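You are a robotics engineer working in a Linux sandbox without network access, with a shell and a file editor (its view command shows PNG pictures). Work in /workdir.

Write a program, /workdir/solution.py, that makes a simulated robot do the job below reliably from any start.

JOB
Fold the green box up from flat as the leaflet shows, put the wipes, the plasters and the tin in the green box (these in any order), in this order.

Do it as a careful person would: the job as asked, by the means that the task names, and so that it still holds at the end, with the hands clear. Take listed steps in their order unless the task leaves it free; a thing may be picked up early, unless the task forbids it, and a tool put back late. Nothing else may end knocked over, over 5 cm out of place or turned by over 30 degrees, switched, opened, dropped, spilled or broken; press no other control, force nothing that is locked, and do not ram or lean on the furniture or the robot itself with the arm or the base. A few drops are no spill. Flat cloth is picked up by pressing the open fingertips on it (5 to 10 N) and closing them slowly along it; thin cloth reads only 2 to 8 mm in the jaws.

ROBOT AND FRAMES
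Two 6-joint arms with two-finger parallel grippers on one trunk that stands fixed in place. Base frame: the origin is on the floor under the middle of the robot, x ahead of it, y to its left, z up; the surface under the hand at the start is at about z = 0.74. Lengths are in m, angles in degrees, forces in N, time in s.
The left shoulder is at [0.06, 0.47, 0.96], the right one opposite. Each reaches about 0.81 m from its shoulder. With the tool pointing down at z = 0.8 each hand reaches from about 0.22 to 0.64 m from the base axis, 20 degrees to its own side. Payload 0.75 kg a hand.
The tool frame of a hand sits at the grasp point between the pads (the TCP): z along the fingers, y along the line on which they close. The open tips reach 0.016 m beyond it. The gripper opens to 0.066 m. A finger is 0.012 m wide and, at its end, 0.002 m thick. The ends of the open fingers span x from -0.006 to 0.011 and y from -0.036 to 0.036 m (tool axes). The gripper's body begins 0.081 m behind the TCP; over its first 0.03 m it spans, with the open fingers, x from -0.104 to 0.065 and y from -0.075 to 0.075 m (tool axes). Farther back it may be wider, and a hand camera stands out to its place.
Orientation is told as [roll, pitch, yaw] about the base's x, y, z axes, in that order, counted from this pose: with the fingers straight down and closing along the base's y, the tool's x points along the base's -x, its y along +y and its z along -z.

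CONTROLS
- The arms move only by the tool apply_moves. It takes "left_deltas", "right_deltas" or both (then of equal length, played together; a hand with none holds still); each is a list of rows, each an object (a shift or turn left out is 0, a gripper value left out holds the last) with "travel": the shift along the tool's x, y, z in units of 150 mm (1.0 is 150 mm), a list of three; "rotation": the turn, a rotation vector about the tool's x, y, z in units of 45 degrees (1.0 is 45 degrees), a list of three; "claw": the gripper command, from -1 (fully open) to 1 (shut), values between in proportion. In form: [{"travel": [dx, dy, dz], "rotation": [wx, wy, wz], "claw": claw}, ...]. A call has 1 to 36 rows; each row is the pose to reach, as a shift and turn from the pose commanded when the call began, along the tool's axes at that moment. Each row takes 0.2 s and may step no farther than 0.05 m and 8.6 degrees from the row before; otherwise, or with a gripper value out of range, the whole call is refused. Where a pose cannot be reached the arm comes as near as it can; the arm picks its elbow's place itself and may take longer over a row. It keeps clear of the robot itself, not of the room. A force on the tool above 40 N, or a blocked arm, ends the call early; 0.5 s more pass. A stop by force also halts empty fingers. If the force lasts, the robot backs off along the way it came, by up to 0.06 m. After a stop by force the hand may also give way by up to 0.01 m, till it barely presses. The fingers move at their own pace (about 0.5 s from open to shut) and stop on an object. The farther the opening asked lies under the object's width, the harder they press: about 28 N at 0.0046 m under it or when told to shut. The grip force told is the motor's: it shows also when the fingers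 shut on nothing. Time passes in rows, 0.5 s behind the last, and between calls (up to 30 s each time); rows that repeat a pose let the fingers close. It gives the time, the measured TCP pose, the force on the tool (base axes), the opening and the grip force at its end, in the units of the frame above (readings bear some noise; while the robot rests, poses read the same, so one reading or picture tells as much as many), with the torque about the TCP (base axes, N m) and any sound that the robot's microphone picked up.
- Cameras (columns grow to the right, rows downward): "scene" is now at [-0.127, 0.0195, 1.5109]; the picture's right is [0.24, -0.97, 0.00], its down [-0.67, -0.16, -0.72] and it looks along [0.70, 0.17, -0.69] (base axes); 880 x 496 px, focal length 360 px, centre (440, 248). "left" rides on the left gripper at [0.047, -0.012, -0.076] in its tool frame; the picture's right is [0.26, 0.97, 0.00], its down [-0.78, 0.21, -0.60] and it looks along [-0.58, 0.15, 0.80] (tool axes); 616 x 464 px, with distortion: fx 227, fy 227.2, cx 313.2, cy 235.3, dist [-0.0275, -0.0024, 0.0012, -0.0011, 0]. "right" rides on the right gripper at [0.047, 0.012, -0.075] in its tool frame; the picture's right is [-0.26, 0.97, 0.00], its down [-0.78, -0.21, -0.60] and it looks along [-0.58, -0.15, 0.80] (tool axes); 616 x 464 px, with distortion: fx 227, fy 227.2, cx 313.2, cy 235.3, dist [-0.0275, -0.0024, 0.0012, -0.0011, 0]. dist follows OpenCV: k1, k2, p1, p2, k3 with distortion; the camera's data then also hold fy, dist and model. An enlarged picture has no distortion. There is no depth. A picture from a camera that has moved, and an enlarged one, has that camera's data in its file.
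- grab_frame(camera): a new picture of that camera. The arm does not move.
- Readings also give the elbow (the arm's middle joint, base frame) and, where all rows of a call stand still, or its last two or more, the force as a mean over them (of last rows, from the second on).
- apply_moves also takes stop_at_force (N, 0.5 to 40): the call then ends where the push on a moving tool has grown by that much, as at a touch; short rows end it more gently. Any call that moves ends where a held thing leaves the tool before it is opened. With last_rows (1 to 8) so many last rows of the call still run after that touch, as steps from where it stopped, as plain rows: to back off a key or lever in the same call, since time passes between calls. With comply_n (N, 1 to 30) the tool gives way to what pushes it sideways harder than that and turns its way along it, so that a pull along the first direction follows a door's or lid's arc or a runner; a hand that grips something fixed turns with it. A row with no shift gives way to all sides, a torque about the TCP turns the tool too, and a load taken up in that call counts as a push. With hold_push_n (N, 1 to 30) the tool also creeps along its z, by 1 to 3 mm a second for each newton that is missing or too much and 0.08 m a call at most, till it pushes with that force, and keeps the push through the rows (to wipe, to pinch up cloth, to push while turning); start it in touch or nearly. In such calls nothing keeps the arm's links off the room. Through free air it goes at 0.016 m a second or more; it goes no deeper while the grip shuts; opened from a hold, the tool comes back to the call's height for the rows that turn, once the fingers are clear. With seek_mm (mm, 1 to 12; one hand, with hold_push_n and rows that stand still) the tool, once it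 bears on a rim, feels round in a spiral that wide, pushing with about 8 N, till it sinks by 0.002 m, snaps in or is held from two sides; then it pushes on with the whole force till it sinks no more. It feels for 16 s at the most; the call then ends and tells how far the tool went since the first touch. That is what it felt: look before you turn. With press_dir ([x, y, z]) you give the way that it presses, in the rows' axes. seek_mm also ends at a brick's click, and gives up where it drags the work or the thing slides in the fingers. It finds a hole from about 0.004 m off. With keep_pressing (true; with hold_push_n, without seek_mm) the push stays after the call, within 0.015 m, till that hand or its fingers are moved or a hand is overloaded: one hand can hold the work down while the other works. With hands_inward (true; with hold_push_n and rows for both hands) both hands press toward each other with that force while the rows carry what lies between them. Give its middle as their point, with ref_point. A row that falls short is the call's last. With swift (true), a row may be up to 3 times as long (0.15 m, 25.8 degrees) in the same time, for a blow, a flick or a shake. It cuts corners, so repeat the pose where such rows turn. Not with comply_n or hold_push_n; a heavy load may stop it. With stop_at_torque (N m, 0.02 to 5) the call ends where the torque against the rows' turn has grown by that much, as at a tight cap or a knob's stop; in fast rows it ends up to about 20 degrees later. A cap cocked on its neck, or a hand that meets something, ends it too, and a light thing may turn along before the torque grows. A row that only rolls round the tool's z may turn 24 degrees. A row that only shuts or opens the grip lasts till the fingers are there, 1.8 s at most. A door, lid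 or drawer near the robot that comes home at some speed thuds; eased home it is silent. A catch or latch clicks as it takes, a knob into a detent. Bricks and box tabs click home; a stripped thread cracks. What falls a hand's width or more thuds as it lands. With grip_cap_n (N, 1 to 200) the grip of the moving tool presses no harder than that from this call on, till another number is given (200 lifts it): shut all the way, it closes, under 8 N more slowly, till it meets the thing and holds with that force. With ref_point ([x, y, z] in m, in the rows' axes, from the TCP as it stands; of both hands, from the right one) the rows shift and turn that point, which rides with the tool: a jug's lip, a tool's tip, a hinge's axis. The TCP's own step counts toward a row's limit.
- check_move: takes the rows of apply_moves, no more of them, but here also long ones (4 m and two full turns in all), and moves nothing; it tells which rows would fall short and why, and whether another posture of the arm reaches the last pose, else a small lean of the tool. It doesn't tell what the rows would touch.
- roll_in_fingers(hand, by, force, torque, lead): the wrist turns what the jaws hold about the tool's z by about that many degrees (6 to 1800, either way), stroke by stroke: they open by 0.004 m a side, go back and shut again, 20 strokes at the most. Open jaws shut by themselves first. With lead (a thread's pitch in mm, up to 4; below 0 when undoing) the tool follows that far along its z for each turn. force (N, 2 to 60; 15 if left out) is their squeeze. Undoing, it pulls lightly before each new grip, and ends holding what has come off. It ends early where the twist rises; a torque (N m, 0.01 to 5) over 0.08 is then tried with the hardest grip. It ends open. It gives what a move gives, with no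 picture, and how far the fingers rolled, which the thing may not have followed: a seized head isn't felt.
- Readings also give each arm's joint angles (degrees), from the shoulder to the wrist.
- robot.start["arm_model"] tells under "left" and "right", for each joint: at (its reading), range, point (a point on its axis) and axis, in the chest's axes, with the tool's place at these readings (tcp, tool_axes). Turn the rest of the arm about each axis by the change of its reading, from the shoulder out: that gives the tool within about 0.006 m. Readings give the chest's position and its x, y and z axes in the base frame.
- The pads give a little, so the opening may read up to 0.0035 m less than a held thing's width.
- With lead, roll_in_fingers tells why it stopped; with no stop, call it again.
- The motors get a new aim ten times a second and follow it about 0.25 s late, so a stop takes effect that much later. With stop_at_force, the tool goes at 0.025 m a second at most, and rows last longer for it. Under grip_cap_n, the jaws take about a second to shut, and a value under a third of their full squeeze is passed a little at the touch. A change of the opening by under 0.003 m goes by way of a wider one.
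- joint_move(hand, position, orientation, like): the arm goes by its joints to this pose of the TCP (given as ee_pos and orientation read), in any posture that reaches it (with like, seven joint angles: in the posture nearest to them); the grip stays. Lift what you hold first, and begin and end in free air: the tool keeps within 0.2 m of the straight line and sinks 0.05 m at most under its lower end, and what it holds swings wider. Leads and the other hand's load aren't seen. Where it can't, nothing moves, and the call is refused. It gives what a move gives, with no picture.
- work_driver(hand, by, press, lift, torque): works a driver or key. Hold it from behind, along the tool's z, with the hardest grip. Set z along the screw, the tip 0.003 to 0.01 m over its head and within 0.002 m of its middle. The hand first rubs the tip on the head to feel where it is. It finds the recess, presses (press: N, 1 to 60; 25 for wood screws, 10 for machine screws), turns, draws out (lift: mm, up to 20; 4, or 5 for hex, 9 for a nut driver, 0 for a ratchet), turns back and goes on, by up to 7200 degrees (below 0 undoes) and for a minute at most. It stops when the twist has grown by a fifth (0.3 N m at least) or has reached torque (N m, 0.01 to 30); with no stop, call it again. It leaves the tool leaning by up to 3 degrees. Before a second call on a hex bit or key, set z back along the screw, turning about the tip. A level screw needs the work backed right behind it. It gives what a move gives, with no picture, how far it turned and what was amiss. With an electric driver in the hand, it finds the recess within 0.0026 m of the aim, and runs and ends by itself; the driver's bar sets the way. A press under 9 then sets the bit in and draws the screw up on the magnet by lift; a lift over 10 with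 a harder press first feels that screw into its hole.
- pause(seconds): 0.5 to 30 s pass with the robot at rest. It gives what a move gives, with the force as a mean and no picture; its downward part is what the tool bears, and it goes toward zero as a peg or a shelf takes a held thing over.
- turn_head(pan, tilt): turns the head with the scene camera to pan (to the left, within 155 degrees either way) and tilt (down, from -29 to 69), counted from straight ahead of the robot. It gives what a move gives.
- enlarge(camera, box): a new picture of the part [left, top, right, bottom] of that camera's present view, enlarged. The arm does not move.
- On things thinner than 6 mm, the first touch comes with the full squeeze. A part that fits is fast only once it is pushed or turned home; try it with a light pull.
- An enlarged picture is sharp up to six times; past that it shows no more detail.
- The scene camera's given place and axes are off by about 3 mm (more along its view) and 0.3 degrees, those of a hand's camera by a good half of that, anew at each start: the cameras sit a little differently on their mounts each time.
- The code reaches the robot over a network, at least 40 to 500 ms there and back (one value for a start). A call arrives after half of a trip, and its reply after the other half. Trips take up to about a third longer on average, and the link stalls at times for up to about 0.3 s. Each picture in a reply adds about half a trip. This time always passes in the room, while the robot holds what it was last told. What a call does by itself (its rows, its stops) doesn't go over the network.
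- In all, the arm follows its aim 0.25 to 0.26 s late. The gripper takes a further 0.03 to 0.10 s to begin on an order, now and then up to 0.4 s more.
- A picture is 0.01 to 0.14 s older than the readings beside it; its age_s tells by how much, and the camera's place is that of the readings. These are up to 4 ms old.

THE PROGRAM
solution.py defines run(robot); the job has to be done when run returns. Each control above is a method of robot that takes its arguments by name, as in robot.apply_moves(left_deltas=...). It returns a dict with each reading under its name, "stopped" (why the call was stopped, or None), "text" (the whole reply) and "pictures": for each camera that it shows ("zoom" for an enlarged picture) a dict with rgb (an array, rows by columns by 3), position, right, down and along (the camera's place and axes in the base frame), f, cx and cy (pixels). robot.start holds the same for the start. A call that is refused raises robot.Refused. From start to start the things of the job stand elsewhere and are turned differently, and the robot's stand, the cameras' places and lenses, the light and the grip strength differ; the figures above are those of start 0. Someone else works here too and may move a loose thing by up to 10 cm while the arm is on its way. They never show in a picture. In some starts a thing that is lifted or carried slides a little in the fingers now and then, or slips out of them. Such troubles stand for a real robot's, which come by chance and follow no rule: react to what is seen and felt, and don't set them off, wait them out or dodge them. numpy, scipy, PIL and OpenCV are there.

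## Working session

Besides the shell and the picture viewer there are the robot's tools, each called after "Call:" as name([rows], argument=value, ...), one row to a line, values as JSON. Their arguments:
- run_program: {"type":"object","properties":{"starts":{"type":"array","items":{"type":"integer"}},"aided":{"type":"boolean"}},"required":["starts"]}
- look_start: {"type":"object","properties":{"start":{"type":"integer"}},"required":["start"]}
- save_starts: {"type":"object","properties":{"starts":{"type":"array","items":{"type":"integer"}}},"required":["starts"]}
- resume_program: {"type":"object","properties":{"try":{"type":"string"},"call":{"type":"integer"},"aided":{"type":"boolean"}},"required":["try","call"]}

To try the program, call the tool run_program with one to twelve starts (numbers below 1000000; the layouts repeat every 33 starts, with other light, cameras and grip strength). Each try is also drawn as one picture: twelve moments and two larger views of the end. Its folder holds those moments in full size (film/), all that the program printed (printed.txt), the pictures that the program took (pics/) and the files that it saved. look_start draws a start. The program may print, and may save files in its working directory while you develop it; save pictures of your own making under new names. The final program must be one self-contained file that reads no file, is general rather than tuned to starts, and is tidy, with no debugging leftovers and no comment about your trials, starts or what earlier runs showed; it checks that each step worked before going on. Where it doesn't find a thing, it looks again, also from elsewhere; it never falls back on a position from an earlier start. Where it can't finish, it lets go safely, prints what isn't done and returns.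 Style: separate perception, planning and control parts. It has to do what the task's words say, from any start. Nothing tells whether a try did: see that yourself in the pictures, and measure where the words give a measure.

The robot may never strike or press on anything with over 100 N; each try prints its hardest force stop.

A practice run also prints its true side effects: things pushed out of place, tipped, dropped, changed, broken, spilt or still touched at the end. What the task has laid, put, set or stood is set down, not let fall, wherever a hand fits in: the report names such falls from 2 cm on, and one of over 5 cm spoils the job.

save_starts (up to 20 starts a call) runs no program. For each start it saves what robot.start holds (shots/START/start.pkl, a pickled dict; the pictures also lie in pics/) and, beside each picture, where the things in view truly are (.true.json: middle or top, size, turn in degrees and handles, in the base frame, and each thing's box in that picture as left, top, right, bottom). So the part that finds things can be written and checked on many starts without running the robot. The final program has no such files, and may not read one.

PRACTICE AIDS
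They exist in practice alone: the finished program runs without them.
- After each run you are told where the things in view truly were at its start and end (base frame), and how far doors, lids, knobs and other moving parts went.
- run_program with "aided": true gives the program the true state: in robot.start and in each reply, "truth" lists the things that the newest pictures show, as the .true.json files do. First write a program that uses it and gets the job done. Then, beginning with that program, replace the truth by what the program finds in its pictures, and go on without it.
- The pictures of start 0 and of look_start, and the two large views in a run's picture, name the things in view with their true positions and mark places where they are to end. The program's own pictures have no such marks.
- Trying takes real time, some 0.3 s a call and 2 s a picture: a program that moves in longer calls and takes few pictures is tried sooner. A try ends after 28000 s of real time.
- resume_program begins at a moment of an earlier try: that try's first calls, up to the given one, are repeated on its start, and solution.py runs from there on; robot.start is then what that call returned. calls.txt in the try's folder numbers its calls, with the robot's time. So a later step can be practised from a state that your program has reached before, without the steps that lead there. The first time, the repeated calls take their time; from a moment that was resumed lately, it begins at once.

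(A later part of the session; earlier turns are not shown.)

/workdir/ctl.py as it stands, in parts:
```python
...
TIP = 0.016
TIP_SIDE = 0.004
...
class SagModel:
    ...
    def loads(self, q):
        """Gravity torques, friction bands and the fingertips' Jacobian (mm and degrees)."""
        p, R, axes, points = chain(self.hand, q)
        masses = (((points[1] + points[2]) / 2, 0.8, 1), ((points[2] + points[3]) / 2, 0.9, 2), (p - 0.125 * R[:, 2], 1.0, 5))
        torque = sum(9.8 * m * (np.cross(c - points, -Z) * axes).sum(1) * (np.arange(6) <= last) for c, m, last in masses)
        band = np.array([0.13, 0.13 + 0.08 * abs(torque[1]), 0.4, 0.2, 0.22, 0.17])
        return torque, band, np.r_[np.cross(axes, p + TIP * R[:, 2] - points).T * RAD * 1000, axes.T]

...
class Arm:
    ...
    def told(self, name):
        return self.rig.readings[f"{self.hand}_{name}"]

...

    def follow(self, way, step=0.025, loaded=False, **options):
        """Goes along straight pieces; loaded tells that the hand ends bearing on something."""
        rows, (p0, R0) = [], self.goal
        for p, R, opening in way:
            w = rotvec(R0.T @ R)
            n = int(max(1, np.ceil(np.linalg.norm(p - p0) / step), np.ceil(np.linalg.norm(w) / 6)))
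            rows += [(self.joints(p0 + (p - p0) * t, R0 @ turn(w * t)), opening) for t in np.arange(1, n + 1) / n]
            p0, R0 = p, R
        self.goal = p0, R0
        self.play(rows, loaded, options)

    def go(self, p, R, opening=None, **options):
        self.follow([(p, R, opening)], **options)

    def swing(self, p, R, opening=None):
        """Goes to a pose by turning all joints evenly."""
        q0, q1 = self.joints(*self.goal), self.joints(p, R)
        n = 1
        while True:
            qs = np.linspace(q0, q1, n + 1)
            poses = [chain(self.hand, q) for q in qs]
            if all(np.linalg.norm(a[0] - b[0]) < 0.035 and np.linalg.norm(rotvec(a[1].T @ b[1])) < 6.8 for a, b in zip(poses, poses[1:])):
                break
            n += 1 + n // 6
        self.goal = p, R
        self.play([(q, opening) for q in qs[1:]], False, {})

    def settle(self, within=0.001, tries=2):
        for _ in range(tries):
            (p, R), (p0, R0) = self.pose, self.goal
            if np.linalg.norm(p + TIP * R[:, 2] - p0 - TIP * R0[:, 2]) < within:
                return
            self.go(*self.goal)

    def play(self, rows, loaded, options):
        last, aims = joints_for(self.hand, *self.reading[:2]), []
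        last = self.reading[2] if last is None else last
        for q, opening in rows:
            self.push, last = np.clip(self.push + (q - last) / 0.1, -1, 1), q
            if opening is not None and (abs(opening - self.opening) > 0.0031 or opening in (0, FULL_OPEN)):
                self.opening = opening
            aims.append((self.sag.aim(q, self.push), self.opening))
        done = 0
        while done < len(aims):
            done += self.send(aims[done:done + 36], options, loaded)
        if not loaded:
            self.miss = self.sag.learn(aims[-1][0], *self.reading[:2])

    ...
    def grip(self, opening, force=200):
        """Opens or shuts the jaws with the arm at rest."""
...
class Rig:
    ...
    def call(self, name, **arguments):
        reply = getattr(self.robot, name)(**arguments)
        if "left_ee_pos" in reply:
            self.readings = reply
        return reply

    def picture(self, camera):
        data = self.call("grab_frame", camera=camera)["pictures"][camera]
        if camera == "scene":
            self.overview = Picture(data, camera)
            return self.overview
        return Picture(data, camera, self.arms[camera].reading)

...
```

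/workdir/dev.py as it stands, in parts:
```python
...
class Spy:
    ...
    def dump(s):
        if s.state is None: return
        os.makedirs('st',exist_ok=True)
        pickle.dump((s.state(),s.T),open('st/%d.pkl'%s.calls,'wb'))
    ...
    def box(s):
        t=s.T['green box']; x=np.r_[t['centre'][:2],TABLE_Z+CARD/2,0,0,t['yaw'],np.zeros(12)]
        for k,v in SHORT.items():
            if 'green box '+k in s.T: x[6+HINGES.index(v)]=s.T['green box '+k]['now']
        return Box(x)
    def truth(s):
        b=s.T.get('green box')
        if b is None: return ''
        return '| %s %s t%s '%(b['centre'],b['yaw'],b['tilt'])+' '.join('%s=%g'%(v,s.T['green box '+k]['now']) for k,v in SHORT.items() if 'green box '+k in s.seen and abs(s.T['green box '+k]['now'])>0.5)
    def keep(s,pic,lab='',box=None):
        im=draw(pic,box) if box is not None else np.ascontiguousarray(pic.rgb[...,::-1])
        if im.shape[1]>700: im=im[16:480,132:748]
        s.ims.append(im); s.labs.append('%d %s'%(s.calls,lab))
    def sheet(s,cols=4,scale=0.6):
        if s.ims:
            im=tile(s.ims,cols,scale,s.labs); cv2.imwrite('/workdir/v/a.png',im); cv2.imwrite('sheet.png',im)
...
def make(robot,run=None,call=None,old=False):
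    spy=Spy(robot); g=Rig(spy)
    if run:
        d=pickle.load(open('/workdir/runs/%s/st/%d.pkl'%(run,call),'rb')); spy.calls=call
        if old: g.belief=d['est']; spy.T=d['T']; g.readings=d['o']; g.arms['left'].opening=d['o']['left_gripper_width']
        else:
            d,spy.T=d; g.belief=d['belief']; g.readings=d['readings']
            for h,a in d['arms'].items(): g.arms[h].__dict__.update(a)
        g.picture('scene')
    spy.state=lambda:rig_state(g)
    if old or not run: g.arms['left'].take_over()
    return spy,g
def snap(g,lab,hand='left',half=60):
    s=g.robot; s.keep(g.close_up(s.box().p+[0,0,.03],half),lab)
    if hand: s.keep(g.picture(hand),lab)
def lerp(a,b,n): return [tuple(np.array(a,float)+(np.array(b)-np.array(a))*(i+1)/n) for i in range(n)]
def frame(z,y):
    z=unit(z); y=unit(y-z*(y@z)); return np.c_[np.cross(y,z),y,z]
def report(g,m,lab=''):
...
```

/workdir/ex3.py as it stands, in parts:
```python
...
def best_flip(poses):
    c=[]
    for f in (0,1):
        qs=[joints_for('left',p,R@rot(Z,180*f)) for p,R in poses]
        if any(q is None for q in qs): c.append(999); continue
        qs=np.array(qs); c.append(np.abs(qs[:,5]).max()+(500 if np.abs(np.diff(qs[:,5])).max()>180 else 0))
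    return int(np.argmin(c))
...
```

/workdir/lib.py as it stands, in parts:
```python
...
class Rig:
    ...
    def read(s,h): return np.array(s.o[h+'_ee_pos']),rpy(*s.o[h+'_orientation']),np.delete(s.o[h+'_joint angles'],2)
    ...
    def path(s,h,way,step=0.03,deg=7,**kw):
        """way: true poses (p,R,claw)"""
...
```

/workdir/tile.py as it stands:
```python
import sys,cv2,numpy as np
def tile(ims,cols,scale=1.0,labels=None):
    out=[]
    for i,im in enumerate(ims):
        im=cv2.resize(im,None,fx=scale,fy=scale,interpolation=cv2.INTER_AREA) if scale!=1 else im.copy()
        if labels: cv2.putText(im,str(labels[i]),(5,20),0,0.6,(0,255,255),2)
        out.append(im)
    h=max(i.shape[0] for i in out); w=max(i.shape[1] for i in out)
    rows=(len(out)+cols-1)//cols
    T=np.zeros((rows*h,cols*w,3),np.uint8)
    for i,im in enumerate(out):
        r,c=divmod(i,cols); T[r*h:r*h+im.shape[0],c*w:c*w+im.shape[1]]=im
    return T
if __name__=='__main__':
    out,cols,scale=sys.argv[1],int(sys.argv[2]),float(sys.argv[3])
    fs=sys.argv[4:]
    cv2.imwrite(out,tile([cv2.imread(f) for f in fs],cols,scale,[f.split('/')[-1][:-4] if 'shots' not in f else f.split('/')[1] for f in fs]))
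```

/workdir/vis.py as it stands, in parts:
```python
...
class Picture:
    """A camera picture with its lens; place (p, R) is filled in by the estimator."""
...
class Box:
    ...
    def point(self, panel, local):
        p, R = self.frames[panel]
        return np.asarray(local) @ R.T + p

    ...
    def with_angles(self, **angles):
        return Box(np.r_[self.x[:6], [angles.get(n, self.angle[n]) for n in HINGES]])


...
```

View /workdir/v/a.png

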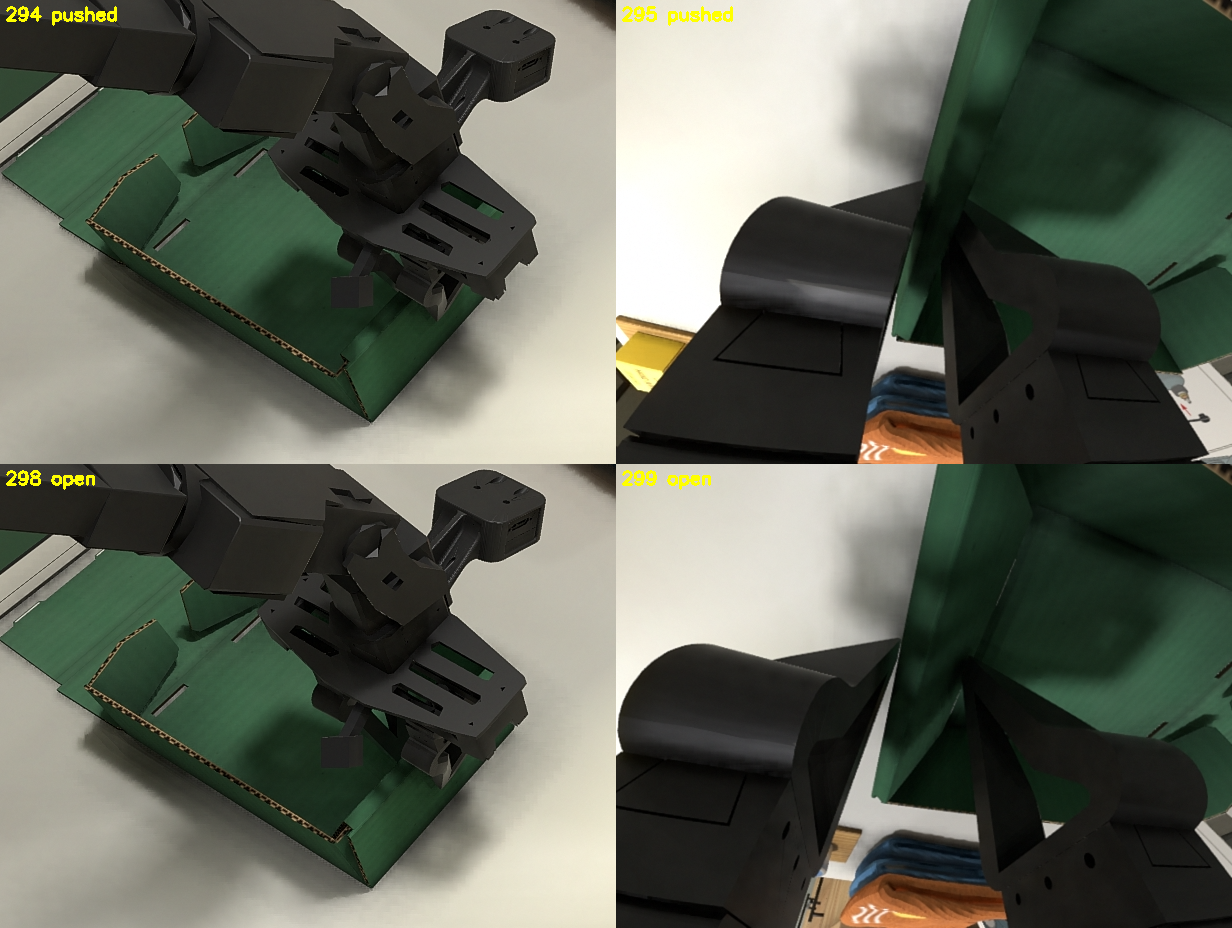

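```bash
cd /workdir; cat > solution.py <<'E'
import os,sys
sys.path.insert(0,"/workdir")
from ex3 import *
def run(robot):
    spy,g=make(robot,'027_start9',283); g.picture('left'); arm=g.arms['left']
    try:
        p,R=arm.goal; p=p-spy.box().R[:,0]*0.002
        for dz in (2,4,6,8,10,12,14,16):
            arm.follow([(p-Z*dz/1000,R,0)],loaded=True); report(g,'R',dz)
        p,R=arm.pose; arm.follow([(p,R,0)],loaded=True); report(g,'R','relax')
        arm.grip(0.02); report(g,'R','open'); snap(g,'open')
    except Interrupted as e: print('INT',str(e)[:100]); report(g,'R'); snap(g,'int')
    finally: spy.dump(); spy.sheet(2,1)
E
```

```text
(no output)
```

Call:
resume_program(try="027_start9", call=283, aided=true)

```text
start 9: the program ran to its end; ended at 472 s after 14 calls; force stops 0; side effects: gift right side is still touched; gift right inner is still touched; picture: runs/029_start9/film.png
truly, at the start (base frame, m): green box middle [0.352, 0.179, 0.741], turned -60.0 degrees; wipes middle [0.447, -0.154, 0.762], turned -46.0 degrees; green box inside top [0.356, 0.181, 0.743], turned -60.0 degrees; plasters middle [0.501, -0.095, 0.759], turned -42.0 degrees; tin middle [0.555, -0.036, 0.761], turned -42.0 degrees; green box front wall middle [0.273, 0.134, 0.741], turned to 0.0 degrees (shut 90.0, open 0.0); green box right front ear middle [0.335, 0.028, 0.741], turned to 0.0 degrees (shut 90.0, open 0.0); green box left outer wall middle [0.289, 0.289, 0.741], turned to 0.0 degrees (shut 90.0, open 0.0); green box left front ear middle [0.214, 0.24, 0.741], turned to 0.0 degrees (shut 90.0, open 0.0); green box right inner wall middle [0.447, 0.012, 0.741], turned to 0.0 degrees (shut 90.0, open 0.0); green box back wall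 middle [0.431, 0.224, 0.741], turned to 0.0 degrees (shut 90.0, open 0.0); small bamboo board middle [0.504, -0.091, 0.743], turned -42.0 degrees; green box left wall top middle [0.273, 0.317, 0.741], turned to 0.0 degrees (shut 90.0, open 0.0); green box right wall top middle [0.431, 0.04, 0.741], turned to 0.0 degrees (shut 90.0, open 0.0); green box right outer wall middle [0.415, 0.068, 0.741], turned to 0.0 degrees (shut 90.0, open 0.0); green box left back ear middle [0.369, 0.329, 0.741], turned to 0.0 degrees (shut 90.0, open 0.0)
truly, at the end (base frame, m): green box middle [0.398, 0.267, 0.742], turned -124.0 degrees; wipes middle [0.447, -0.154, 0.762], turned -46.0 degrees; green box inside top [0.401, 0.264, 0.743], turned -124.0 degrees; plasters middle [0.501, -0.095, 0.759], turned -42.0 degrees; tin middle [0.555, -0.036, 0.761], turned -42.0 degrees; green box right inner wall middle [0.349, 0.195, 0.776], turned to 109.8 degrees (shut 90.0, open 0.0); green box right outer wall middle [0.342, 0.185, 0.771], turned to 89.4 degrees (shut 90.0, open 0.0); green box right wall top middle [0.344, 0.188, 0.802], turned to 57.6 degrees (shut 90.0, open 0.0); green box right front ear middle [0.313, 0.21, 0.773], turned to 89.5 degrees (shut 90.0, open 0.0); green box back wall middle [0.452, 0.23, 0.771], turned to 82.7 degrees (shut 90.0, open 0.0); green box front wall middle [0.344, 0.303, 0.771], turned to 82.7 degrees (shut 90.0, open 0.0); green box left back ear middle [0.488, 0.329, 0.772], turned to 74.1 degrees (shut 90.0, open 0.0); green box left front ear middle [0.423, 0.372, 0.772], turned to 77.1 degrees (shut 90.0, open 0.0); green box left outer wall middle [0.47, 0.372, 0.742], turned to -0.0 degrees (shut 90.0, open 0.0); green box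 left wall top middle [0.488, 0.399, 0.741], turned to 0.0 degrees (shut 90.0, open 0.0); green box left inner wall middle [0.506, 0.425, 0.742], turned to 0.1 degrees (shut 90.0, open 0.0)
truly, parts that move: green box front wall turns from 90 (shut) to 0 (open) degrees: 0 at the start, 0 to 82.7 on the way, 82.7 at the end; green box right front ear turns from 90 (shut) to 0 (open) degrees: 0 at the start, 0 to 104.4 on the way, 89.5 at the end; green box left outer wall turns from 90 (shut) to 0 (open) degrees: 0 at the start, 0 to 0.1 on the way, -0 at the end; green box left front ear turns from 90 (shut) to 0 (open) degrees: 0 at the start, 0 to 77.4 on the way, 77.1 at the end; green box right inner wall turns from 90 (shut) to 0 (open) degrees: 0 at the start, 0 to 119 on the way, 109.8 at the end; green box back wall turns from 90 (shut) to 0 (open) degrees: 0 at the start, 0 to 82.7 on the way, 82.7 at the end; green box left wall top turns from 90 (shut) to 0 (open) degrees: 0 at the start, 0 to 0.1 on the way, 0 at the end; green box right wall top turns from 90 (shut) to 0 (open) degrees: 0 at the start, 0 to 70.5 on the way, 57.6 at the end
286 2  A(-8,24 r38 h2.0) B(0,24 r38 h-6.6) e 5.4 5.8 w8.6 g11 Fz 13.0 oti 90.4 60.6 118.9 ear 90.0 FB 82.3 82.3 c [0.4, 0.27, 0.741] -124.0 0
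287 4  A(-9,23 r38 h2.2) B(0,23 r38 h-6.5) e 5.3 7.1 w8.7 g11 Fz 14.0 oti 90.4 60.9 118.6 ear 90.0 FB 82.4 82.4 c [0.4, 0.27, 0.741] -124.0 0
288 6  A(-8,21 r41 h1.8) B(1,21 r41 h-7.3) e 5.3 6.8 w9.1 g12 Fz 14.1 oti 90.4 61.2 118.4 ear 90.0 FB 82.4 82.4 c [0.401, 0.27, 0.741] -124.0 0
289 8  A(-8,19 r42 h1.7) B(1,19 r42 h-7.3) e 5.4 7.0 w9.0 g12 Fz 15.2 oti 90.4 61.5 118.1 ear 90.0 FB 82.6 82.5 c [0.401, 0.27, 0.741] -124.0 0
290 10  A(-8,17 r44 h1.7) B(1,17 r44 h-7.4) e 5.4 7.2 w9.1 g12 Fz 14.9 oti 90.4 61.7 117.9 ear 89.9 FB 82.6 82.6 c [0.401, 0.27, 0.741] -124.0 0
291 12  A(-8,15 r47 h1.7) B(1,15 r47 h-7.4) e 5.4 6.7 w9.1 g12 Fz 14.7 oti 90.4 61.9 117.7 ear 89.9 FB 82.6 82.6 c [0.401, 0.27, 0.741] -124.0 0
292 14  A(-8,13 r48 h1.8) B(1,13 r48 h-7.2) e 5.4 6.8 w9.0 g11 Fz 15.8 oti 90.3 62.2 117.5 ear 89.9 FB 82.7 82.6 c [0.401, 0.27, 0.741] -124.0 0
293 16  A(-8,11 r50 h1.7) B(1,11 r50 h-7.3) e 5.4 7.1 w9.0 g12 Fz 14.2 oti 90.3 62.4 117.3 ear 89.9 FB 82.7 82.7 c [0.401, 0.27, 0.741] -124.0 0
294 relax  A(-8,11 r50 h1.4) B(1,11 r50 h-7.2) e 0.1 -0.3 w8.6 g11 Fz 7.9 oti 90.3 62.5 117.2 ear 89.9 FB 82.7 82.7 c [0.401, 0.27, 0.741] -124.0 0
295 open  A(-18,11 r52 h1.1) B(2,11 r48 h-18.4) e -0.4 -0.2 w20.0 g2 Fz 0.6 oti 89.4 57.6 109.8 ear 89.5 FB 82.7 82.7 c [0.398, 0.267, 0.742] -124.0 0
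```

```bash
cd /workdir
cat > ex4.py <<'E'
from dev import *
from ex3 import best_flip
def polar(r,a): return r*np.array([np.cos(a*RAD),np.sin(a*RAD)])
class Section:
    def __init__(s,b,name,along=0):
        k={'F':-Y,'B':Y,'L':-X,'R':X}[name]; s.u=b.R@k; s.axis=np.cross(s.u,Z)
        s.O=b.point('base',k*(0.0615 if name in 'FB' else 0.0983))+s.axis*along/1000; s.Rv=frame(-Z,s.u)
    def hold(s,side,x,z,roll,w):
        Q=rot(s.axis,roll); R=Q@s.Rv
        return s.O+s.u*x/1000+Z*z/1000-side*Q@s.u*w/2000-R[:,2]*TIP-R[:,0]*TIP_SIDE,R,w/1000
    def choose(s,*rolls):
        if best_flip([s.hold(0,0,30,a,0)[:2] for a in rolls]): s.Rv=s.Rv@rot(Z,180)
        return s
    def seg(s,side,*keys,jaws=True):
        way=[]
        for a,c in zip(keys,keys[1:]):
            k=int(max(1,abs(c[3]-a[3])//4,np.ceil(abs(c[2]-a[2])/5),np.ceil(np.hypot(c[0]-a[0],c[1]-a[1])/5)))
            way+=[s.hold(side,*v) for v in lerp(a,c,k)]
        return way if jaws else [(p,R,None) for p,R,_ in way]
def lg(g,*ns):
    b=g.robot.box(); a=g.arms['left']
    return '/'.join('%g'%b.angle[n] for n in ns)+'|%.1f/%.0f/%.0f'%(a.width*1000,a.told('grip_force'),a.told('wrist_force')[2])
def approach(arm,p,R,w,back=0.06):
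    arm.swing(p-R[:,2]*back,R,w); arm.go(p,R); arm.settle()
def up(arm,dz=0.08,w=None):
    p,R=arm.goal; arm.go(p+Z*dz,R,w)
def look(g): g.close_up(g.robot.box().p,60); return g.robot.box()
def pinch(g,n,top,first,D=2,d=5,cap=12,r0=-2.5):
    arm=g.arms['left']; S=Section(g.robot.box(),n).choose(0,top)
    if first: approach(arm,*S.hold(-1,-D,6,r0,66))
    else: arm.go(*S.hold(-1,-D,6,r0,66)); arm.settle()
    arm.go(*S.hold(-1,-D,1.4-d,r0,66),loaded=True)
    arm.follow([(*S.hold(-1,-D,1.4-d,r0,60)[:2],0.04)],loaded=True,grip_cap_n=cap); L=[lg(g,n)]; last=r0
    for a in range(12,top+1,12):
        w=arm.width*1000; arm.follow([(*S.hold(-1,-D,1.4-d,x,w)[:2],None) for x in np.linspace(last,a,7)[1:]],loaded=True); L.append(lg(g,n)); last=a
        if arm.told('grip_force')<1: break
    w=arm.width*1000
    arm.follow([(*S.hold(-1,-D,3.5,a,w)[:2],None),S.hold(-1,-D,6,a,66),S.hold(-1,-D,6,a,66)],loaded=True)
    print(g.robot.calls,'pinch',' '.join(L),'->',lg(g,n))
def close_up(g,n,D=8,d=3,top=30):
    arm=g.arms['left']; S=Section(g.robot.box(),n).choose(0,top); z=1.4-d
    arm.follow([S.hold(-1,-D,6,0,66),S.hold(-1,-D,z,1,66)],loaded=True)
    arm.follow(S.seg(-1,(-D,z,1,66),(-D,z,5,30),(-D,z,top,8)),loaded=True,grip_cap_n=20); L=lg(g,n)
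    arm.follow([S.hold(-1,-D,4,top,8)]+S.seg(-1,(-D,4,top,8),(-D,7,0,48)),loaded=True)
    print(g.robot.calls,'close',L,'->',g.robot.truth())
def overbend(g,n,top=168,lean=35,r=46):
    arm=g.arms['left']; b=g.robot.box(); a0=b.angle[n]; S=Section(b,n).choose(a0-90,0,lean)
    approach(arm,*S.hold(0,*polar(r,a0),a0-90,30),back=0.05); arm.grip(0,12); L=[lg(g,n)]
    arm.follow([S.hold(0,*polar(r,a),min(a-90,lean),0) for a in np.linspace(a0,135,16)[1:]],loaded=True); L.append(lg(g,n))
    face=lambda a:polar(r,a)+polar(1.4,a-90)
    arm.opening=0.004
    arm.follow(S.seg(1,(*face(135),lean,5),(*face(145),lean-5,18),(*face(155),15,26),(*face(top),5,26)),loaded=True); L.append(lg(g,n))
    arm.follow(S.seg(1,*[(*face(a),5,26) for a in np.linspace(top,85,7)]),loaded=True); L.append(lg(g,n))
    up(arm,0.05)
    print(g.robot.calls,'over',' '.join(L),'->',g.robot.truth())
def grasp_pose(b,n,local,down,flip=None,**angles):
    b=b.with_angles(**angles); p,R=b.frames[n]; Q=frame(R@np.array(down,float),R[:,2])
    if flip: Q=Q@rot(Z,180)
    return b.point(n,local)-Q[:,0]*0.004,Q
def ear(g,n,top=155,r=0.039,depth=0.002):
    arm=g.arms['left']; b=g.robot.box(); sy=-1 if n[1]=='F' else 1; sx=-1 if n[0]=='L' else 1; a0=b.angle[n]
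    P=lambda a,f=0:grasp_pose(b,n,[sx*(0.095+r),sy*(0.114-depth),0],[0,-sy,0],f,**{n:a})
    f=best_flip([P(a) for a in np.linspace(a0,top,5)])
    approach(arm,*P(a0,f),0.024,back=0.05); arm.grip(0); L=[lg(g,n,n[1])]
    arm.follow([(*P(x,f),None) for x in np.linspace(a0,top,28)[1:]],loaded=True); L.append(lg(g,n,n[1])+' y%g'%g.robot.box().yaw)
    rest=0.58*top-6.5
    arm.follow([(*P(x,f),None) for x in np.linspace(top,rest,14)[1:]],loaded=True); L.append(lg(g,n,n[1]))
    arm.grip(0.024); up(arm,0.05)
    print(g.robot.calls,'ear',' '.join(L),'->',g.robot.truth())
def wall_grasp(b,n,x,r,pitch,f):
    sy=-1 if n=='F' else 1
    R=grasp_pose(b,n,[0,0,0],[np.sin(np.radians(pitch)),-sy*np.cos(np.radians(pitch)),0],f)[1]
    return b.point(n,[x,sy*(0.0615+r),0])-R[:,2]*TIP-R[:,0]*0.004,R
def slide(g,n,x,y,yaw):
    arm=g.arms['left']; b=g.robot.box()
    def P(t,f=0):
        v=b.x.copy(); v[[0,1,5]]+=t*(np.array([x,y,yaw])-v[[0,1,5]]); return wall_grasp(Box(v),n,0,0.03,0,f)
    f=best_flip([P(t) for t in (0,.5,1)])
    approach(arm,*P(0,f),0.03,back=0.05); arm.grip(0)
    arm.follow([(*P(t,f),None) for t in np.linspace(0,1,16)[1:]],loaded=True)
    arm.grip(0.03); up(arm,0.06); print(g.robot.calls,'slide',g.robot.truth())
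def drag(g,x,y,yaw,d=0.003):
    arm=g.arms['left']; b=g.robot.box(); R=frame(-Z,b.R[:,1]); top=b.p+Z*(CARD/2+TIP)
    R=R@rot(Z,180*best_flip([(top,R),(top,rot(Z,yaw-b.yaw)@R)]))
    approach(arm,top+Z*0.005,R,0.066); arm.go(top-Z*d,R,loaded=True); p=np.r_[x,y,top[2]]
    arm.follow([(top+(p-top)*t-Z*d,rot(Z,(yaw-b.yaw)*t)@R,None) for t in np.linspace(0,1,20)[1:]],loaded=True); up(arm,0.03); print(g.robot.calls,'drag',g.robot.truth())
def tip_fold(g,m,n,top=100,pitch=40,x=0.02,lift=0.002):
    arm=g.arms['left']; b=g.robot.box(); sx=-1 if m=='L' else 1; O=b.point('base',[sx*0.0983,0,0]); axis=b.R[:,1]*sx
    def P(a,f=0):
        p,R=wall_grasp(b,n,sx*x,0.022,sx*pitch,f); Q=rot(axis,a)
        return O+Q@(p-O)+Z*lift*min(1,a/20),Q@R
    f=best_flip([P(a) for a in np.linspace(0,top,6)])
    approach(arm,*P(0,f),0.03,back=0.07); arm.grip(0)
    arm.follow([(*P(x,f),None) for x in np.linspace(0,top,22)[1:]],loaded=True); L=lg(g,m+'o','F','B')
    arm.follow([(*P(x,f),None) for x in np.linspace(top,0,20)[1:]],loaded=True)
    arm.grip(0.03); p,R=arm.goal; arm.go(p-R[:,2]*0.08,R); print(g.robot.calls,'tipfold',L,g.robot.truth())
def long_wall(g,n):
    for k in range(4):
        if look(g).angle[n]>32: break
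        pinch(g,n,48,k==0)
    close_up(g,n); up(g.arms['left'],0.08); look(g); overbend(g,n)
E
sed -i "s#d=pickle.load(open('/workdir/runs/%s/st/%d.pkl'%(run,call),'rb'))#d=pickle.load(open('/workdir/runs/%s/'%run+(old if isinstance(old,str) else 'st/%d.pkl'%call),'rb'))#" dev.py
cat > solution.py <<'E'
import os,sys
sys.path.insert(0,"/workdir")
from ex4 import *
def run(robot):
    spy,g=make(robot,'009_start9',9,old='cal.pkl'); arm=g.arms['left']
    try:
        drag(g,0.39,0.26,-105)
        for n in 'BF': long_wall(g,n)
        snap(g,'walls')
        for n in ('RF','LF','RB','LB'): look(g); ear(g,n)
        snap(g,'ears')
    except Interrupted as e: print('INT',str(e)[:100]); snap(g,'int')
    finally: spy.dump(); spy.sheet(2,1)
E
```

```text
(no output)
```

Call:
resume_program(try="009_start9", call=9, aided=true)

```text
start 9: the program ran to its end; ended at 80 s after 46 calls; force stops 0; side effects: none; picture: runs/030_start9/film.png
truly, at the start (base frame, m): green box middle [0.352, 0.179, 0.741], turned -60.0 degrees; wipes middle [0.447, -0.154, 0.762], turned -46.0 degrees; green box inside top [0.356, 0.181, 0.743], turned -60.0 degrees; plasters middle [0.501, -0.095, 0.759], turned -42.0 degrees; tin middle [0.555, -0.036, 0.761], turned -42.0 degrees; green box front wall middle [0.273, 0.134, 0.741], turned to 0.0 degrees (shut 90.0, open 0.0); green box right front ear middle [0.335, 0.028, 0.741], turned to 0.0 degrees (shut 90.0, open 0.0); green box left outer wall middle [0.289, 0.289, 0.741], turned to 0.0 degrees (shut 90.0, open 0.0); green box left front ear middle [0.214, 0.24, 0.741], turned to 0.0 degrees (shut 90.0, open 0.0); green box right inner wall middle [0.447, 0.012, 0.741], turned to 0.0 degrees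 (shut 90.0, open 0.0); green box back wall middle [0.431, 0.224, 0.741], turned to 0.0 degrees (shut 90.0, open 0.0); small bamboo board middle [0.504, -0.091, 0.743], turned -42.0 degrees; green box left wall top middle [0.273, 0.317, 0.741], turned to 0.0 degrees (shut 90.0, open 0.0); green box right wall top middle [0.431, 0.04, 0.741], turned to 0.0 degrees (shut 90.0, open 0.0); green box right outer wall middle [0.415, 0.068, 0.741], turned to 0.0 degrees (shut 90.0, open 0.0); green box left back ear middle [0.369, 0.329, 0.741], turned to 0.0 degrees (shut 90.0, open 0.0)
truly, at the end (base frame, m): green box middle [0.362, 0.214, 0.741], turned -64.0 degrees; wipes middle [0.447, -0.154, 0.762], turned -46.0 degrees; green box inside top [0.366, 0.216, 0.743], turned -64.0 degrees; plasters middle [0.501, -0.095, 0.759], turned -42.0 degrees; tin middle [0.555, -0.036, 0.761], turned -42.0 degrees; green box back wall middle [0.443, 0.255, 0.742], turned to 0.1 degrees (shut 90.0, open 0.0); green box right back ear middle [0.497, 0.145, 0.742], turned to 0.1 degrees (shut 90.0, open 0.0); green box left back ear middle [0.388, 0.364, 0.742], turned to 0.2 degrees (shut 90.0, open 0.0); green box right outer wall middle [0.419, 0.1, 0.742], turned to 0.0 degrees (shut 90.0, open 0.0); green box left outer wall middle [0.305, 0.329, 0.742], turned to 0.1 degrees (shut 90.0, open 0.0); green box front wall middle [0.281, 0.174, 0.742], turned to 0.1 degrees (shut 90.0, open 0.0); green box right wall top middle [0.433, 0.071, 0.742], turned to 0.0 degrees (shut 90.0, open 0.0); green box left wall top middle [0.291, 0.358, 0.742], turned to -0.0 degrees (shut 90.0, open 0.0); green box right inner wall middle [0.448, 0.043, 0.742], turned to 0.0 degrees (shut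 90.0, open 0.0); green box right front ear middle [0.337, 0.065, 0.742], turned to 0.1 degrees (shut 90.0, open 0.0); green box left front ear middle [0.228, 0.284, 0.742], turned to 0.0 degrees (shut 90.0, open 0.0)
truly, parts that move: green box front wall turns from 90 (shut) to 0 (open) degrees: 0 at the start, 0 to 0.1 on the way, 0.1 at the end; green box right front ear turns from 90 (shut) to 0 (open) degrees: 0 at the start, 0 to 0.1 on the way, 0.1 at the end; green box left outer wall turns from 90 (shut) to 0 (open) degrees: 0 at the start, 0 to 0.1 on the way, 0.1 at the end; green box left front ear turns from 90 (shut) to 0 (open) degrees: 0 at the start, 0 to 0 on the way, 0 at the end; green box right inner wall turns from 90 (shut) to 0 (open) degrees: 0 at the start, 0 to 0 on the way, 0 at the end; green box back wall turns from 90 (shut) to 0 (open) degrees: 0 at the start, 0 to 0.6 on the way, 0.1 at the end; green box left wall top turns from 90 (shut) to 0 (open) degrees: 0 at the start, 0 to 0 on the way, -0 at the end; green box right wall top turns from 90 (shut) to 0 (open) degrees: 0 at the start, 0 to 0.1 on the way, 0 at the end
17 drag | [0.374, 0.226, 0.741] -64.0 t0 
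26 pinch 0.3|55.8/12/9 -0|39.8/0/-1 -> 0.2|65.6/0/-0
32 pinch 0.6|58.9/12/15 0.2|40.3/0/1 -> 0.2|65.4/0/-1
40 pinch 0.2|58.9/11/17 0|40.0/0/2 -> 0.1|66.2/0/-1
48 pinch 0.2|58.0/12/16 0|40.2/0/2 -> 0.1|66.3/0/-0
51 close 0.1|7.8/0/6 -> | [0.362, 0.214, 0.741] -64.0 t0 
INT out of reach
```

```bash
cd /workdir; python3 - <<'E'
s=open('ctl.py').read()
s=s.replace('''    def follow(self, way, step=0.025, loaded=False, **options):
        """Goes along straight pieces; loaded tells that the hand ends bearing on something."""''','''    def follow(self, way, step=0.025, loaded=False, bearing=False, **options):
        """Goes along straight pieces; loaded: the hand touches something, bearing: it presses down."""''')
s=s.replace("self.play(rows, loaded, options)","self.play(rows, loaded or bearing, bearing, options)")
s=s.replace("for q in qs[1:]], False, {})","for q in qs[1:]], False, False, {})")
s=s.replace("def play(self, rows, loaded, options):","def play(self, rows, loaded, bearing, options):")
s=s.replace("""            if opening is not None and (abs""","""            if bearing:
                rise = self.sag.loads(q)[2][2]
                self.push = np.where(np.abs(rise) > 2, -np.sign(rise), self.push)
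            if opening is not None and (abs""")
open('ctl.py','w').write(s)
s=open('ex4.py').read()
s=s.replace("arm.go(*S.hold(-1,-D,1.4-d,r0,66),loaded=True)","arm.go(*S.hold(-1,-D,1.4-d,r0,66),bearing=True)")
s=s.replace("0.04)],loaded=True,grip_cap_n=cap)","0.04)],bearing=True,grip_cap_n=cap)")
s=s.replace("np.linspace(last,a,7)[1:]],loaded=True); L.append(lg(g,n)); last=a","np.linspace(last,a,7)[1:]],bearing=True); L.append(lg(g,n)); last=a")
s=s.replace("S.hold(-1,-D,z,1,66)],loaded=True)","S.hold(-1,-D,z,1,66)],bearing=True)")
s=s.replace("(-D,z,top,8)),loaded=True,","(-D,z,top,8)),bearing=True,")
s=s.replace("arm.go(top-Z*d,R,loaded=True)","arm.go(top-Z*d,R,bearing=True)")
s=s.replace("np.linspace(0,1,20)[1:]],loaded=True); up(arm,0.03)","np.linspace(0,1,20)[1:]],bearing=True); print(lg(g,'F')); up(arm,0.03)")
open('ex4.py','w').write(s)
E
```

```text
(no output)
```

Call:
resume_program(try="009_start9", call=9, aided=true)

```text
start 9: the program ran to its end; ended at 86 s after 47 calls; force stops 0; side effects: none; picture: runs/031_start9/film.png
truly, at the start (base frame, m): green box middle [0.352, 0.179, 0.741], turned -60.0 degrees; wipes middle [0.447, -0.154, 0.762], turned -46.0 degrees; green box inside top [0.356, 0.181, 0.743], turned -60.0 degrees; plasters middle [0.501, -0.095, 0.759], turned -42.0 degrees; tin middle [0.555, -0.036, 0.761], turned -42.0 degrees; green box front wall middle [0.273, 0.134, 0.741], turned to 0.0 degrees (shut 90.0, open 0.0); green box right front ear middle [0.335, 0.028, 0.741], turned to 0.0 degrees (shut 90.0, open 0.0); green box left outer wall middle [0.289, 0.289, 0.741], turned to 0.0 degrees (shut 90.0, open 0.0); green box left front ear middle [0.214, 0.24, 0.741], turned to 0.0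 degrees (shut 90.0, open 0.0); green box right inner wall middle [0.447, 0.012, 0.741], turned to 0.0 degrees (shut 90.0, open 0.0); green box back wall middle [0.431, 0.224, 0.741], turned to 0.0 degrees (shut 90.0, open 0.0); small bamboo board middle [0.504, -0.091, 0.743], turned -42.0 degrees; green box left wall top middle [0.273, 0.317, 0.741], turned to 0.0 degrees (shut 90.0, open 0.0); green box right wall top middle [0.431, 0.04, 0.741], turned to 0.0 degrees (shut 90.0, open 0.0); green box right outer wall middle [0.415, 0.068, 0.741], turned to 0.0 degrees (shut 90.0, open 0.0); green box left back ear middle [0.369, 0.329, 0.741], turned to 0.0 degrees (shut 90.0, open 0.0)
truly, at the end (base frame, m): green box middle [0.372, 0.244, 0.741], turned -70.0 degrees; wipes middle [0.447, -0.154, 0.762], turned -46.0 degrees; green box inside top [0.375, 0.245, 0.743], turned -70.0 degrees; plasters middle [0.501, -0.095, 0.759], turned -42.0 degrees; tin middle [0.555, -0.036, 0.761], turned -42.0 degrees; green box back wall middle [0.457, 0.275, 0.743], turned to 3.1 degrees (shut 90.0, open 0.0); green box right back ear middle [0.497, 0.159, 0.743], turned to 0.2 degrees (shut 90.0, open 0.0); green box left back ear middle [0.414, 0.389, 0.743], turned to 0.3 degrees (shut 90.0, open 0.0); green box right outer wall middle [0.415, 0.124, 0.742], turned to 0.1 degrees (shut 90.0, open 0.0); green box left outer wall middle [0.328, 0.363, 0.742], turned to 0.0 degrees (shut 90.0, open 0.0); green box front wall middle [0.286, 0.213, 0.742], turned to 0.2 degrees (shut 90.0, open 0.0); green box right wall top middle [0.426, 0.093, 0.742], turned to -0.0 degrees (shut 90.0, open 0.0); green box left wall top middle [0.317, 0.394, 0.742], turned to 0.0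 degrees (shut 90.0, open 0.0); green box right front ear middle [0.33, 0.098, 0.742], turned to 0.2 degrees (shut 90.0, open 0.0); green box left front ear middle [0.246, 0.328, 0.742], turned to 0.2 degrees (shut 90.0, open 0.0); green box right inner wall middle [0.437, 0.064, 0.742], turned to -0.0 degrees (shut 90.0, open 0.0)
truly, parts that move: green box front wall turns from 90 (shut) to 0 (open) degrees: 0 at the start, 0 to 0.2 on the way, 0.2 at the end; green box right front ear turns from 90 (shut) to 0 (open) degrees: 0 at the start, 0 to 0.2 on the way, 0.2 at the end; green box left outer wall turns from 90 (shut) to 0 (open) degrees: 0 at the start, 0 to 0.2 on the way, 0 at the end; green box left front ear turns from 90 (shut) to 0 (open) degrees: 0 at the start, 0 to 0.2 on the way, 0.2 at the end; green box right inner wall turns from 90 (shut) to 0 (open) degrees: 0 at the start, 0 to 0 on the way, -0 at the end; green box back wall turns from 90 (shut) to 0 (open) degrees: 0 at the start, 0 to 18 on the way, 3.1 at the end; green box left wall top turns from 90 (shut) to 0 (open) degrees: 0 at the start, 0 to 0 on the way, 0 at the end; green box right wall top turns from 90 (shut) to 0 (open) degrees: 0 at the start, 0 to 0 on the way, -0 at the end
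0.2|65.9/0/9
18 drag | [0.39, 0.262, 0.741] -70.0 t0 
28 pinch 0.1|57.4/6/15 14.7|54.7/12/14 0.1|39.4/0/11 -> 0.1|66.0/0/-1
35 pinch 0.1|60.1/12/16 15.2|59.5/10/18 1.3|40.5/0/10 -> 1.5|65.9/0/-2
42 pinch 1.5|58.5/8/14 16.3|57.3/10/17 2.2|39.8/0/12 -> 2.6|66.1/0/-2
49 pinch 2.6|59.7/11/17 18|58.9/10/18 2.8|39.9/0/8 -> 3|66.0/0/-2
52 close 3|7.4/0/6 -> | [0.372, 0.244, 0.741] -70.0 t0 B=3.1
INT out of reach
```

```bash
cd /workdir; cat > solution.py <<'E'
import os,sys
sys.path.insert(0,"/workdir")
from ex4 import *
def run(robot):
    spy,g=make(robot,'031_start9',18); arm=g.arms['left']; n='B'; D=2; d=5; r0=-2.5
    def rep(lab,pic=False):
        p,R=arm.pose; y=R[:,1]*np.sign(R[:,1]@S.u); w=arm.width; b=spy.box()
        t=[p+R[:,2]*TIP+R[:,0]*.004+k*y*w/2-S.O for k in (-1,1)]
        print(spy.calls,lab,lg(g,n),' '.join('(%.1f,%.1f)'%(q@S.u*1000,q[2]*1000) for q in t),'roll %.1f'%np.degrees(np.arcsin(y[2])),'shift %.1f'%((b.p-b0.p)@S.u*1000),arm.told('wrist_force'))
        if pic:
            o=g.call('enlarge',camera='left',box=[170,120,470,346]); spy.keep(Picture(o['pictures']['zoom'],'left'),str(lab))
    try:
        b0=look(g); S=Section(b0,n).choose(0,48)
        approach(arm,*S.hold(-1,-D,6,r0,66)); rep('at')
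        arm.go(*S.hold(-1,-D,1.4-d,r0,66),bearing=True); rep('down',1)
        arm.follow([(*S.hold(-1,-D,1.4-d,r0,60)[:2],0.04)],bearing=True,grip_cap_n=12); rep('shut',1)
        for a in range(2,30,3):
            arm.follow([(*S.hold(-1,-D,1.4-d,x,arm.width*1000)[:2],None) for x in (a-1.5,a)],bearing=True); rep(a,a in(8,14,17,20))
    except Interrupted as e: print('INT',str(e)[:100]); snap(g,'int')
    finally: spy.dump(); spy.sheet(3,0.8)
E
```

```text
(no output)
```

Call:
resume_program(try="031_start9", call=18, aided=true)

```text
start 9: the program ran to its end; ended at 52 s after 23 calls; force stops 0; side effects: gift is still touched; gift back is still touched; picture: runs/032_start9/film.png
truly, at the start (base frame, m): green box middle [0.352, 0.179, 0.741], turned -60.0 degrees; wipes middle [0.447, -0.154, 0.762], turned -46.0 degrees; green box inside top [0.356, 0.181, 0.743], turned -60.0 degrees; plasters middle [0.501, -0.095, 0.759], turned -42.0 degrees; tin middle [0.555, -0.036, 0.761], turned -42.0 degrees; green box front wall middle [0.273, 0.134, 0.741], turned to 0.0 degrees (shut 90.0, open 0.0); green box right front ear middle [0.335, 0.028, 0.741], turned to 0.0 degrees (shut 90.0, open 0.0); green box left outer wall middle [0.289, 0.289, 0.741], turned to 0.0 degrees (shut 90.0, open 0.0); green box left front ear middle [0.214, 0.24, 0.741], turned to 0.0 degrees (shut 90.0, open 0.0); green box right inner wall middle [0.447, 0.012, 0.741], turned to 0.0 degrees (shut 90.0, open 0.0); green box back wall middle [0.431, 0.224, 0.741], turned to 0.0 degrees (shut 90.0, open 0.0); small bamboo board middle [0.504, -0.091, 0.743], turned -42.0 degrees; green box left wall top middle [0.273, 0.317, 0.741], turned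 to 0.0 degrees (shut 90.0, open 0.0); green box right wall top middle [0.431, 0.04, 0.741], turned to 0.0 degrees (shut 90.0, open 0.0); green box right outer wall middle [0.415, 0.068, 0.741], turned to 0.0 degrees (shut 90.0, open 0.0); green box left back ear middle [0.369, 0.329, 0.741], turned to 0.0 degrees (shut 90.0, open 0.0)
truly, at the end (base frame, m): green box middle [0.395, 0.261, 0.742], turned -70.0 degrees; wipes middle [0.447, -0.154, 0.762], turned -46.0 degrees; green box inside top [0.399, 0.262, 0.743], turned -70.0 degrees; plasters middle [0.501, -0.095, 0.759], turned -42.0 degrees; tin middle [0.555, -0.036, 0.761], turned -42.0 degrees; green box back wall middle [0.48, 0.292, 0.742], turned to 0.1 degrees (shut 90.0, open 0.0); green box right back ear middle [0.521, 0.177, 0.742], turned to 0.1 degrees (shut 90.0, open 0.0); green box left back ear middle [0.437, 0.407, 0.742], turned to 0.0 degrees (shut 90.0, open 0.0); green box right outer wall middle [0.439, 0.141, 0.742], turned to 0.1 degrees (shut 90.0, open 0.0); green box left outer wall middle [0.351, 0.381, 0.742], turned to 0.2 degrees (shut 90.0, open 0.0); green box front wall middle [0.31, 0.23, 0.742], turned to 0.2 degrees (shut 90.0, open 0.0); green box right wall top middle [0.45, 0.111, 0.742], turned to 0.0 degrees (shut 90.0, open 0.0); green box left wall top middle [0.34, 0.411, 0.742], turned to -0.0 degrees (shut 90.0, open 0.0); green box right front ear middle [0.353, 0.116, 0.742], turned to 0.0 degrees (shut 90.0, open 0.0); green box right inner wall middle [0.461, 0.081, 0.742], turned to 0.0 degrees (shut 90.0, open 0.0); green box left front ear middle [0.269, 0.345, 0.742], turned to 0.1 degrees (shut 90.0, open 0.0)
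truly, parts that move: green box front wall turns from 90 (shut) to 0 (open) degrees: 0 at the start, 0 to 0.2 on the way, 0.2 at the end; green box right front ear turns from 90 (shut) to 0 (open) degrees: 0 at the start, 0 to 0 on the way, 0 at the end; green box left outer wall turns from 90 (shut) to 0 (open) degrees: 0 at the start, 0 to 0.3 on the way, 0.2 at the end; green box left front ear turns from 90 (shut) to 0 (open) degrees: 0 at the start, 0 to 0.1 on the way, 0.1 at the end; green box right inner wall turns from 90 (shut) to 0 (open) degrees: 0 at the start, 0 to 0 on the way, 0 at the end; green box back wall turns from 90 (shut) to 0 (open) degrees: 0 at the start, 0 to 14.3 on the way, 0.1 at the end; green box left wall top turns from 90 (shut) to 0 (open) degrees: 0 at the start, 0 to 0 on the way, -0 at the end; green box right wall top turns from 90 (shut) to 0 (open) degrees: 0 at the start, 0 to 0 on the way, 0 at the end
23 at 0|65.9/0/-0 (-1.9,5.9) (64.0,3.2) roll -2.3 shift 0.0 [0.2, 0.3, -0.5]
24 down 0|65.9/0/13 (-2.9,0.6) (62.9,-2.4) roll -2.6 shift 0.0 [-5.8, 2.9, 13.1]
26 shut 0.1|59.0/12/17 (-0.3,0.5) (58.6,-2.3) roll -2.8 shift 1.9 [-4.0, 2.5, 17.4]
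28 2 4.7|59.2/11/16 (-0.5,0.6) (58.7,2.4) roll 1.7 shift 1.9 [-2.8, 2.4, 16.5]
29 5 8|59.1/11/18 (-0.4,0.6) (58.5,5.7) roll 4.9 shift 1.9 [-3.7, 1.7, 17.7]
30 8 11|59.1/10/17 (-0.3,0.5) (58.2,8.6) roll 7.9 shift 1.9 [-3.7, 1.4, 17.2]
32 11 14.3|59.2/9/18 (-0.2,0.9) (57.9,12.4) roll 11.1 shift 1.9 [-3.5, 1.6, 17.7]
33 14 0.1|39.6/0/7 (7.9,1.0) (46.3,10.8) roll 14.2 shift 5.3 [-2.6, -0.4, 6.8]
35 17 0.1|39.0/0/12 (7.5,1.2) (44.6,13.2) roll 18.0 shift 5.3 [3.6, -0.8, 11.7]
37 20 0.1|38.7/0/10 (6.8,0.9) (43.0,14.5) roll 20.7 shift 5.3 [5.3, -1.0, 9.8]
39 23 0.1|38.6/0/11 (6.7,0.8) (42.0,16.3) roll 23.8 shift 5.3 [3.3, 0.1, 11.4]
40 26 0.1|38.6/0/11 (6.6,0.9) (41.1,18.2) roll 26.7 shift 5.3 [3.0, 0.4, 11.2]
41 29 0.1|38.7/0/6 (5.6,1.1) (39.2,20.2) roll 29.6 shift 4.4 [5.0, -1.3, 6.5]
```

View /workdir/v/a.png

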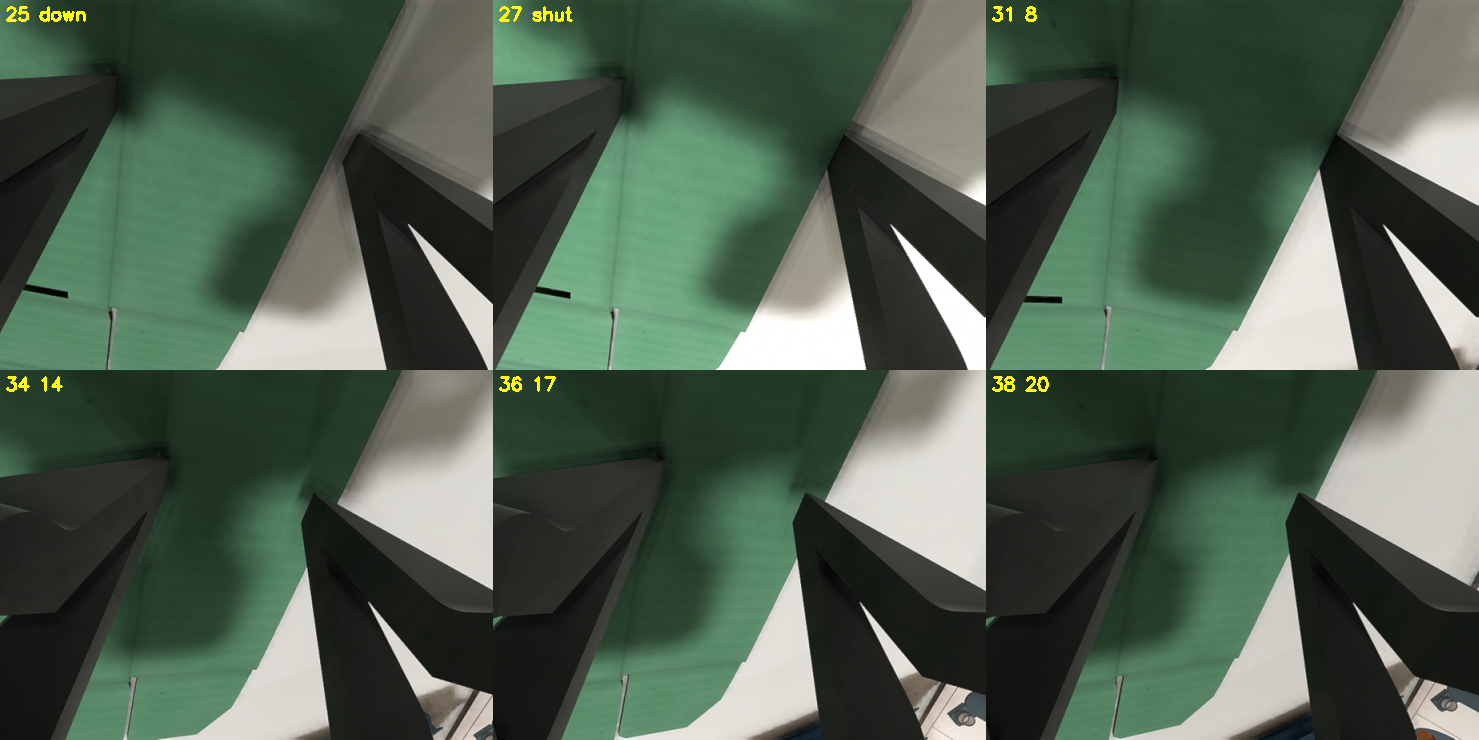

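```bash
cd /workdir
sed -i "s/D=2; d=5; r0=-2.5/D=3; d=8; r0=-2.5/; s/grip_cap_n=12/grip_cap_n=20/; s/range(2,30,3)/range(2,52,4)/; s/(a-1.5,a)/(a-2,a)/; s/a in(8,14,17,20)/False/; s/rep('down',1)/rep('down')/; s/rep('shut',1)/rep('shut')/" solution.py
```

```text
(no output)
```

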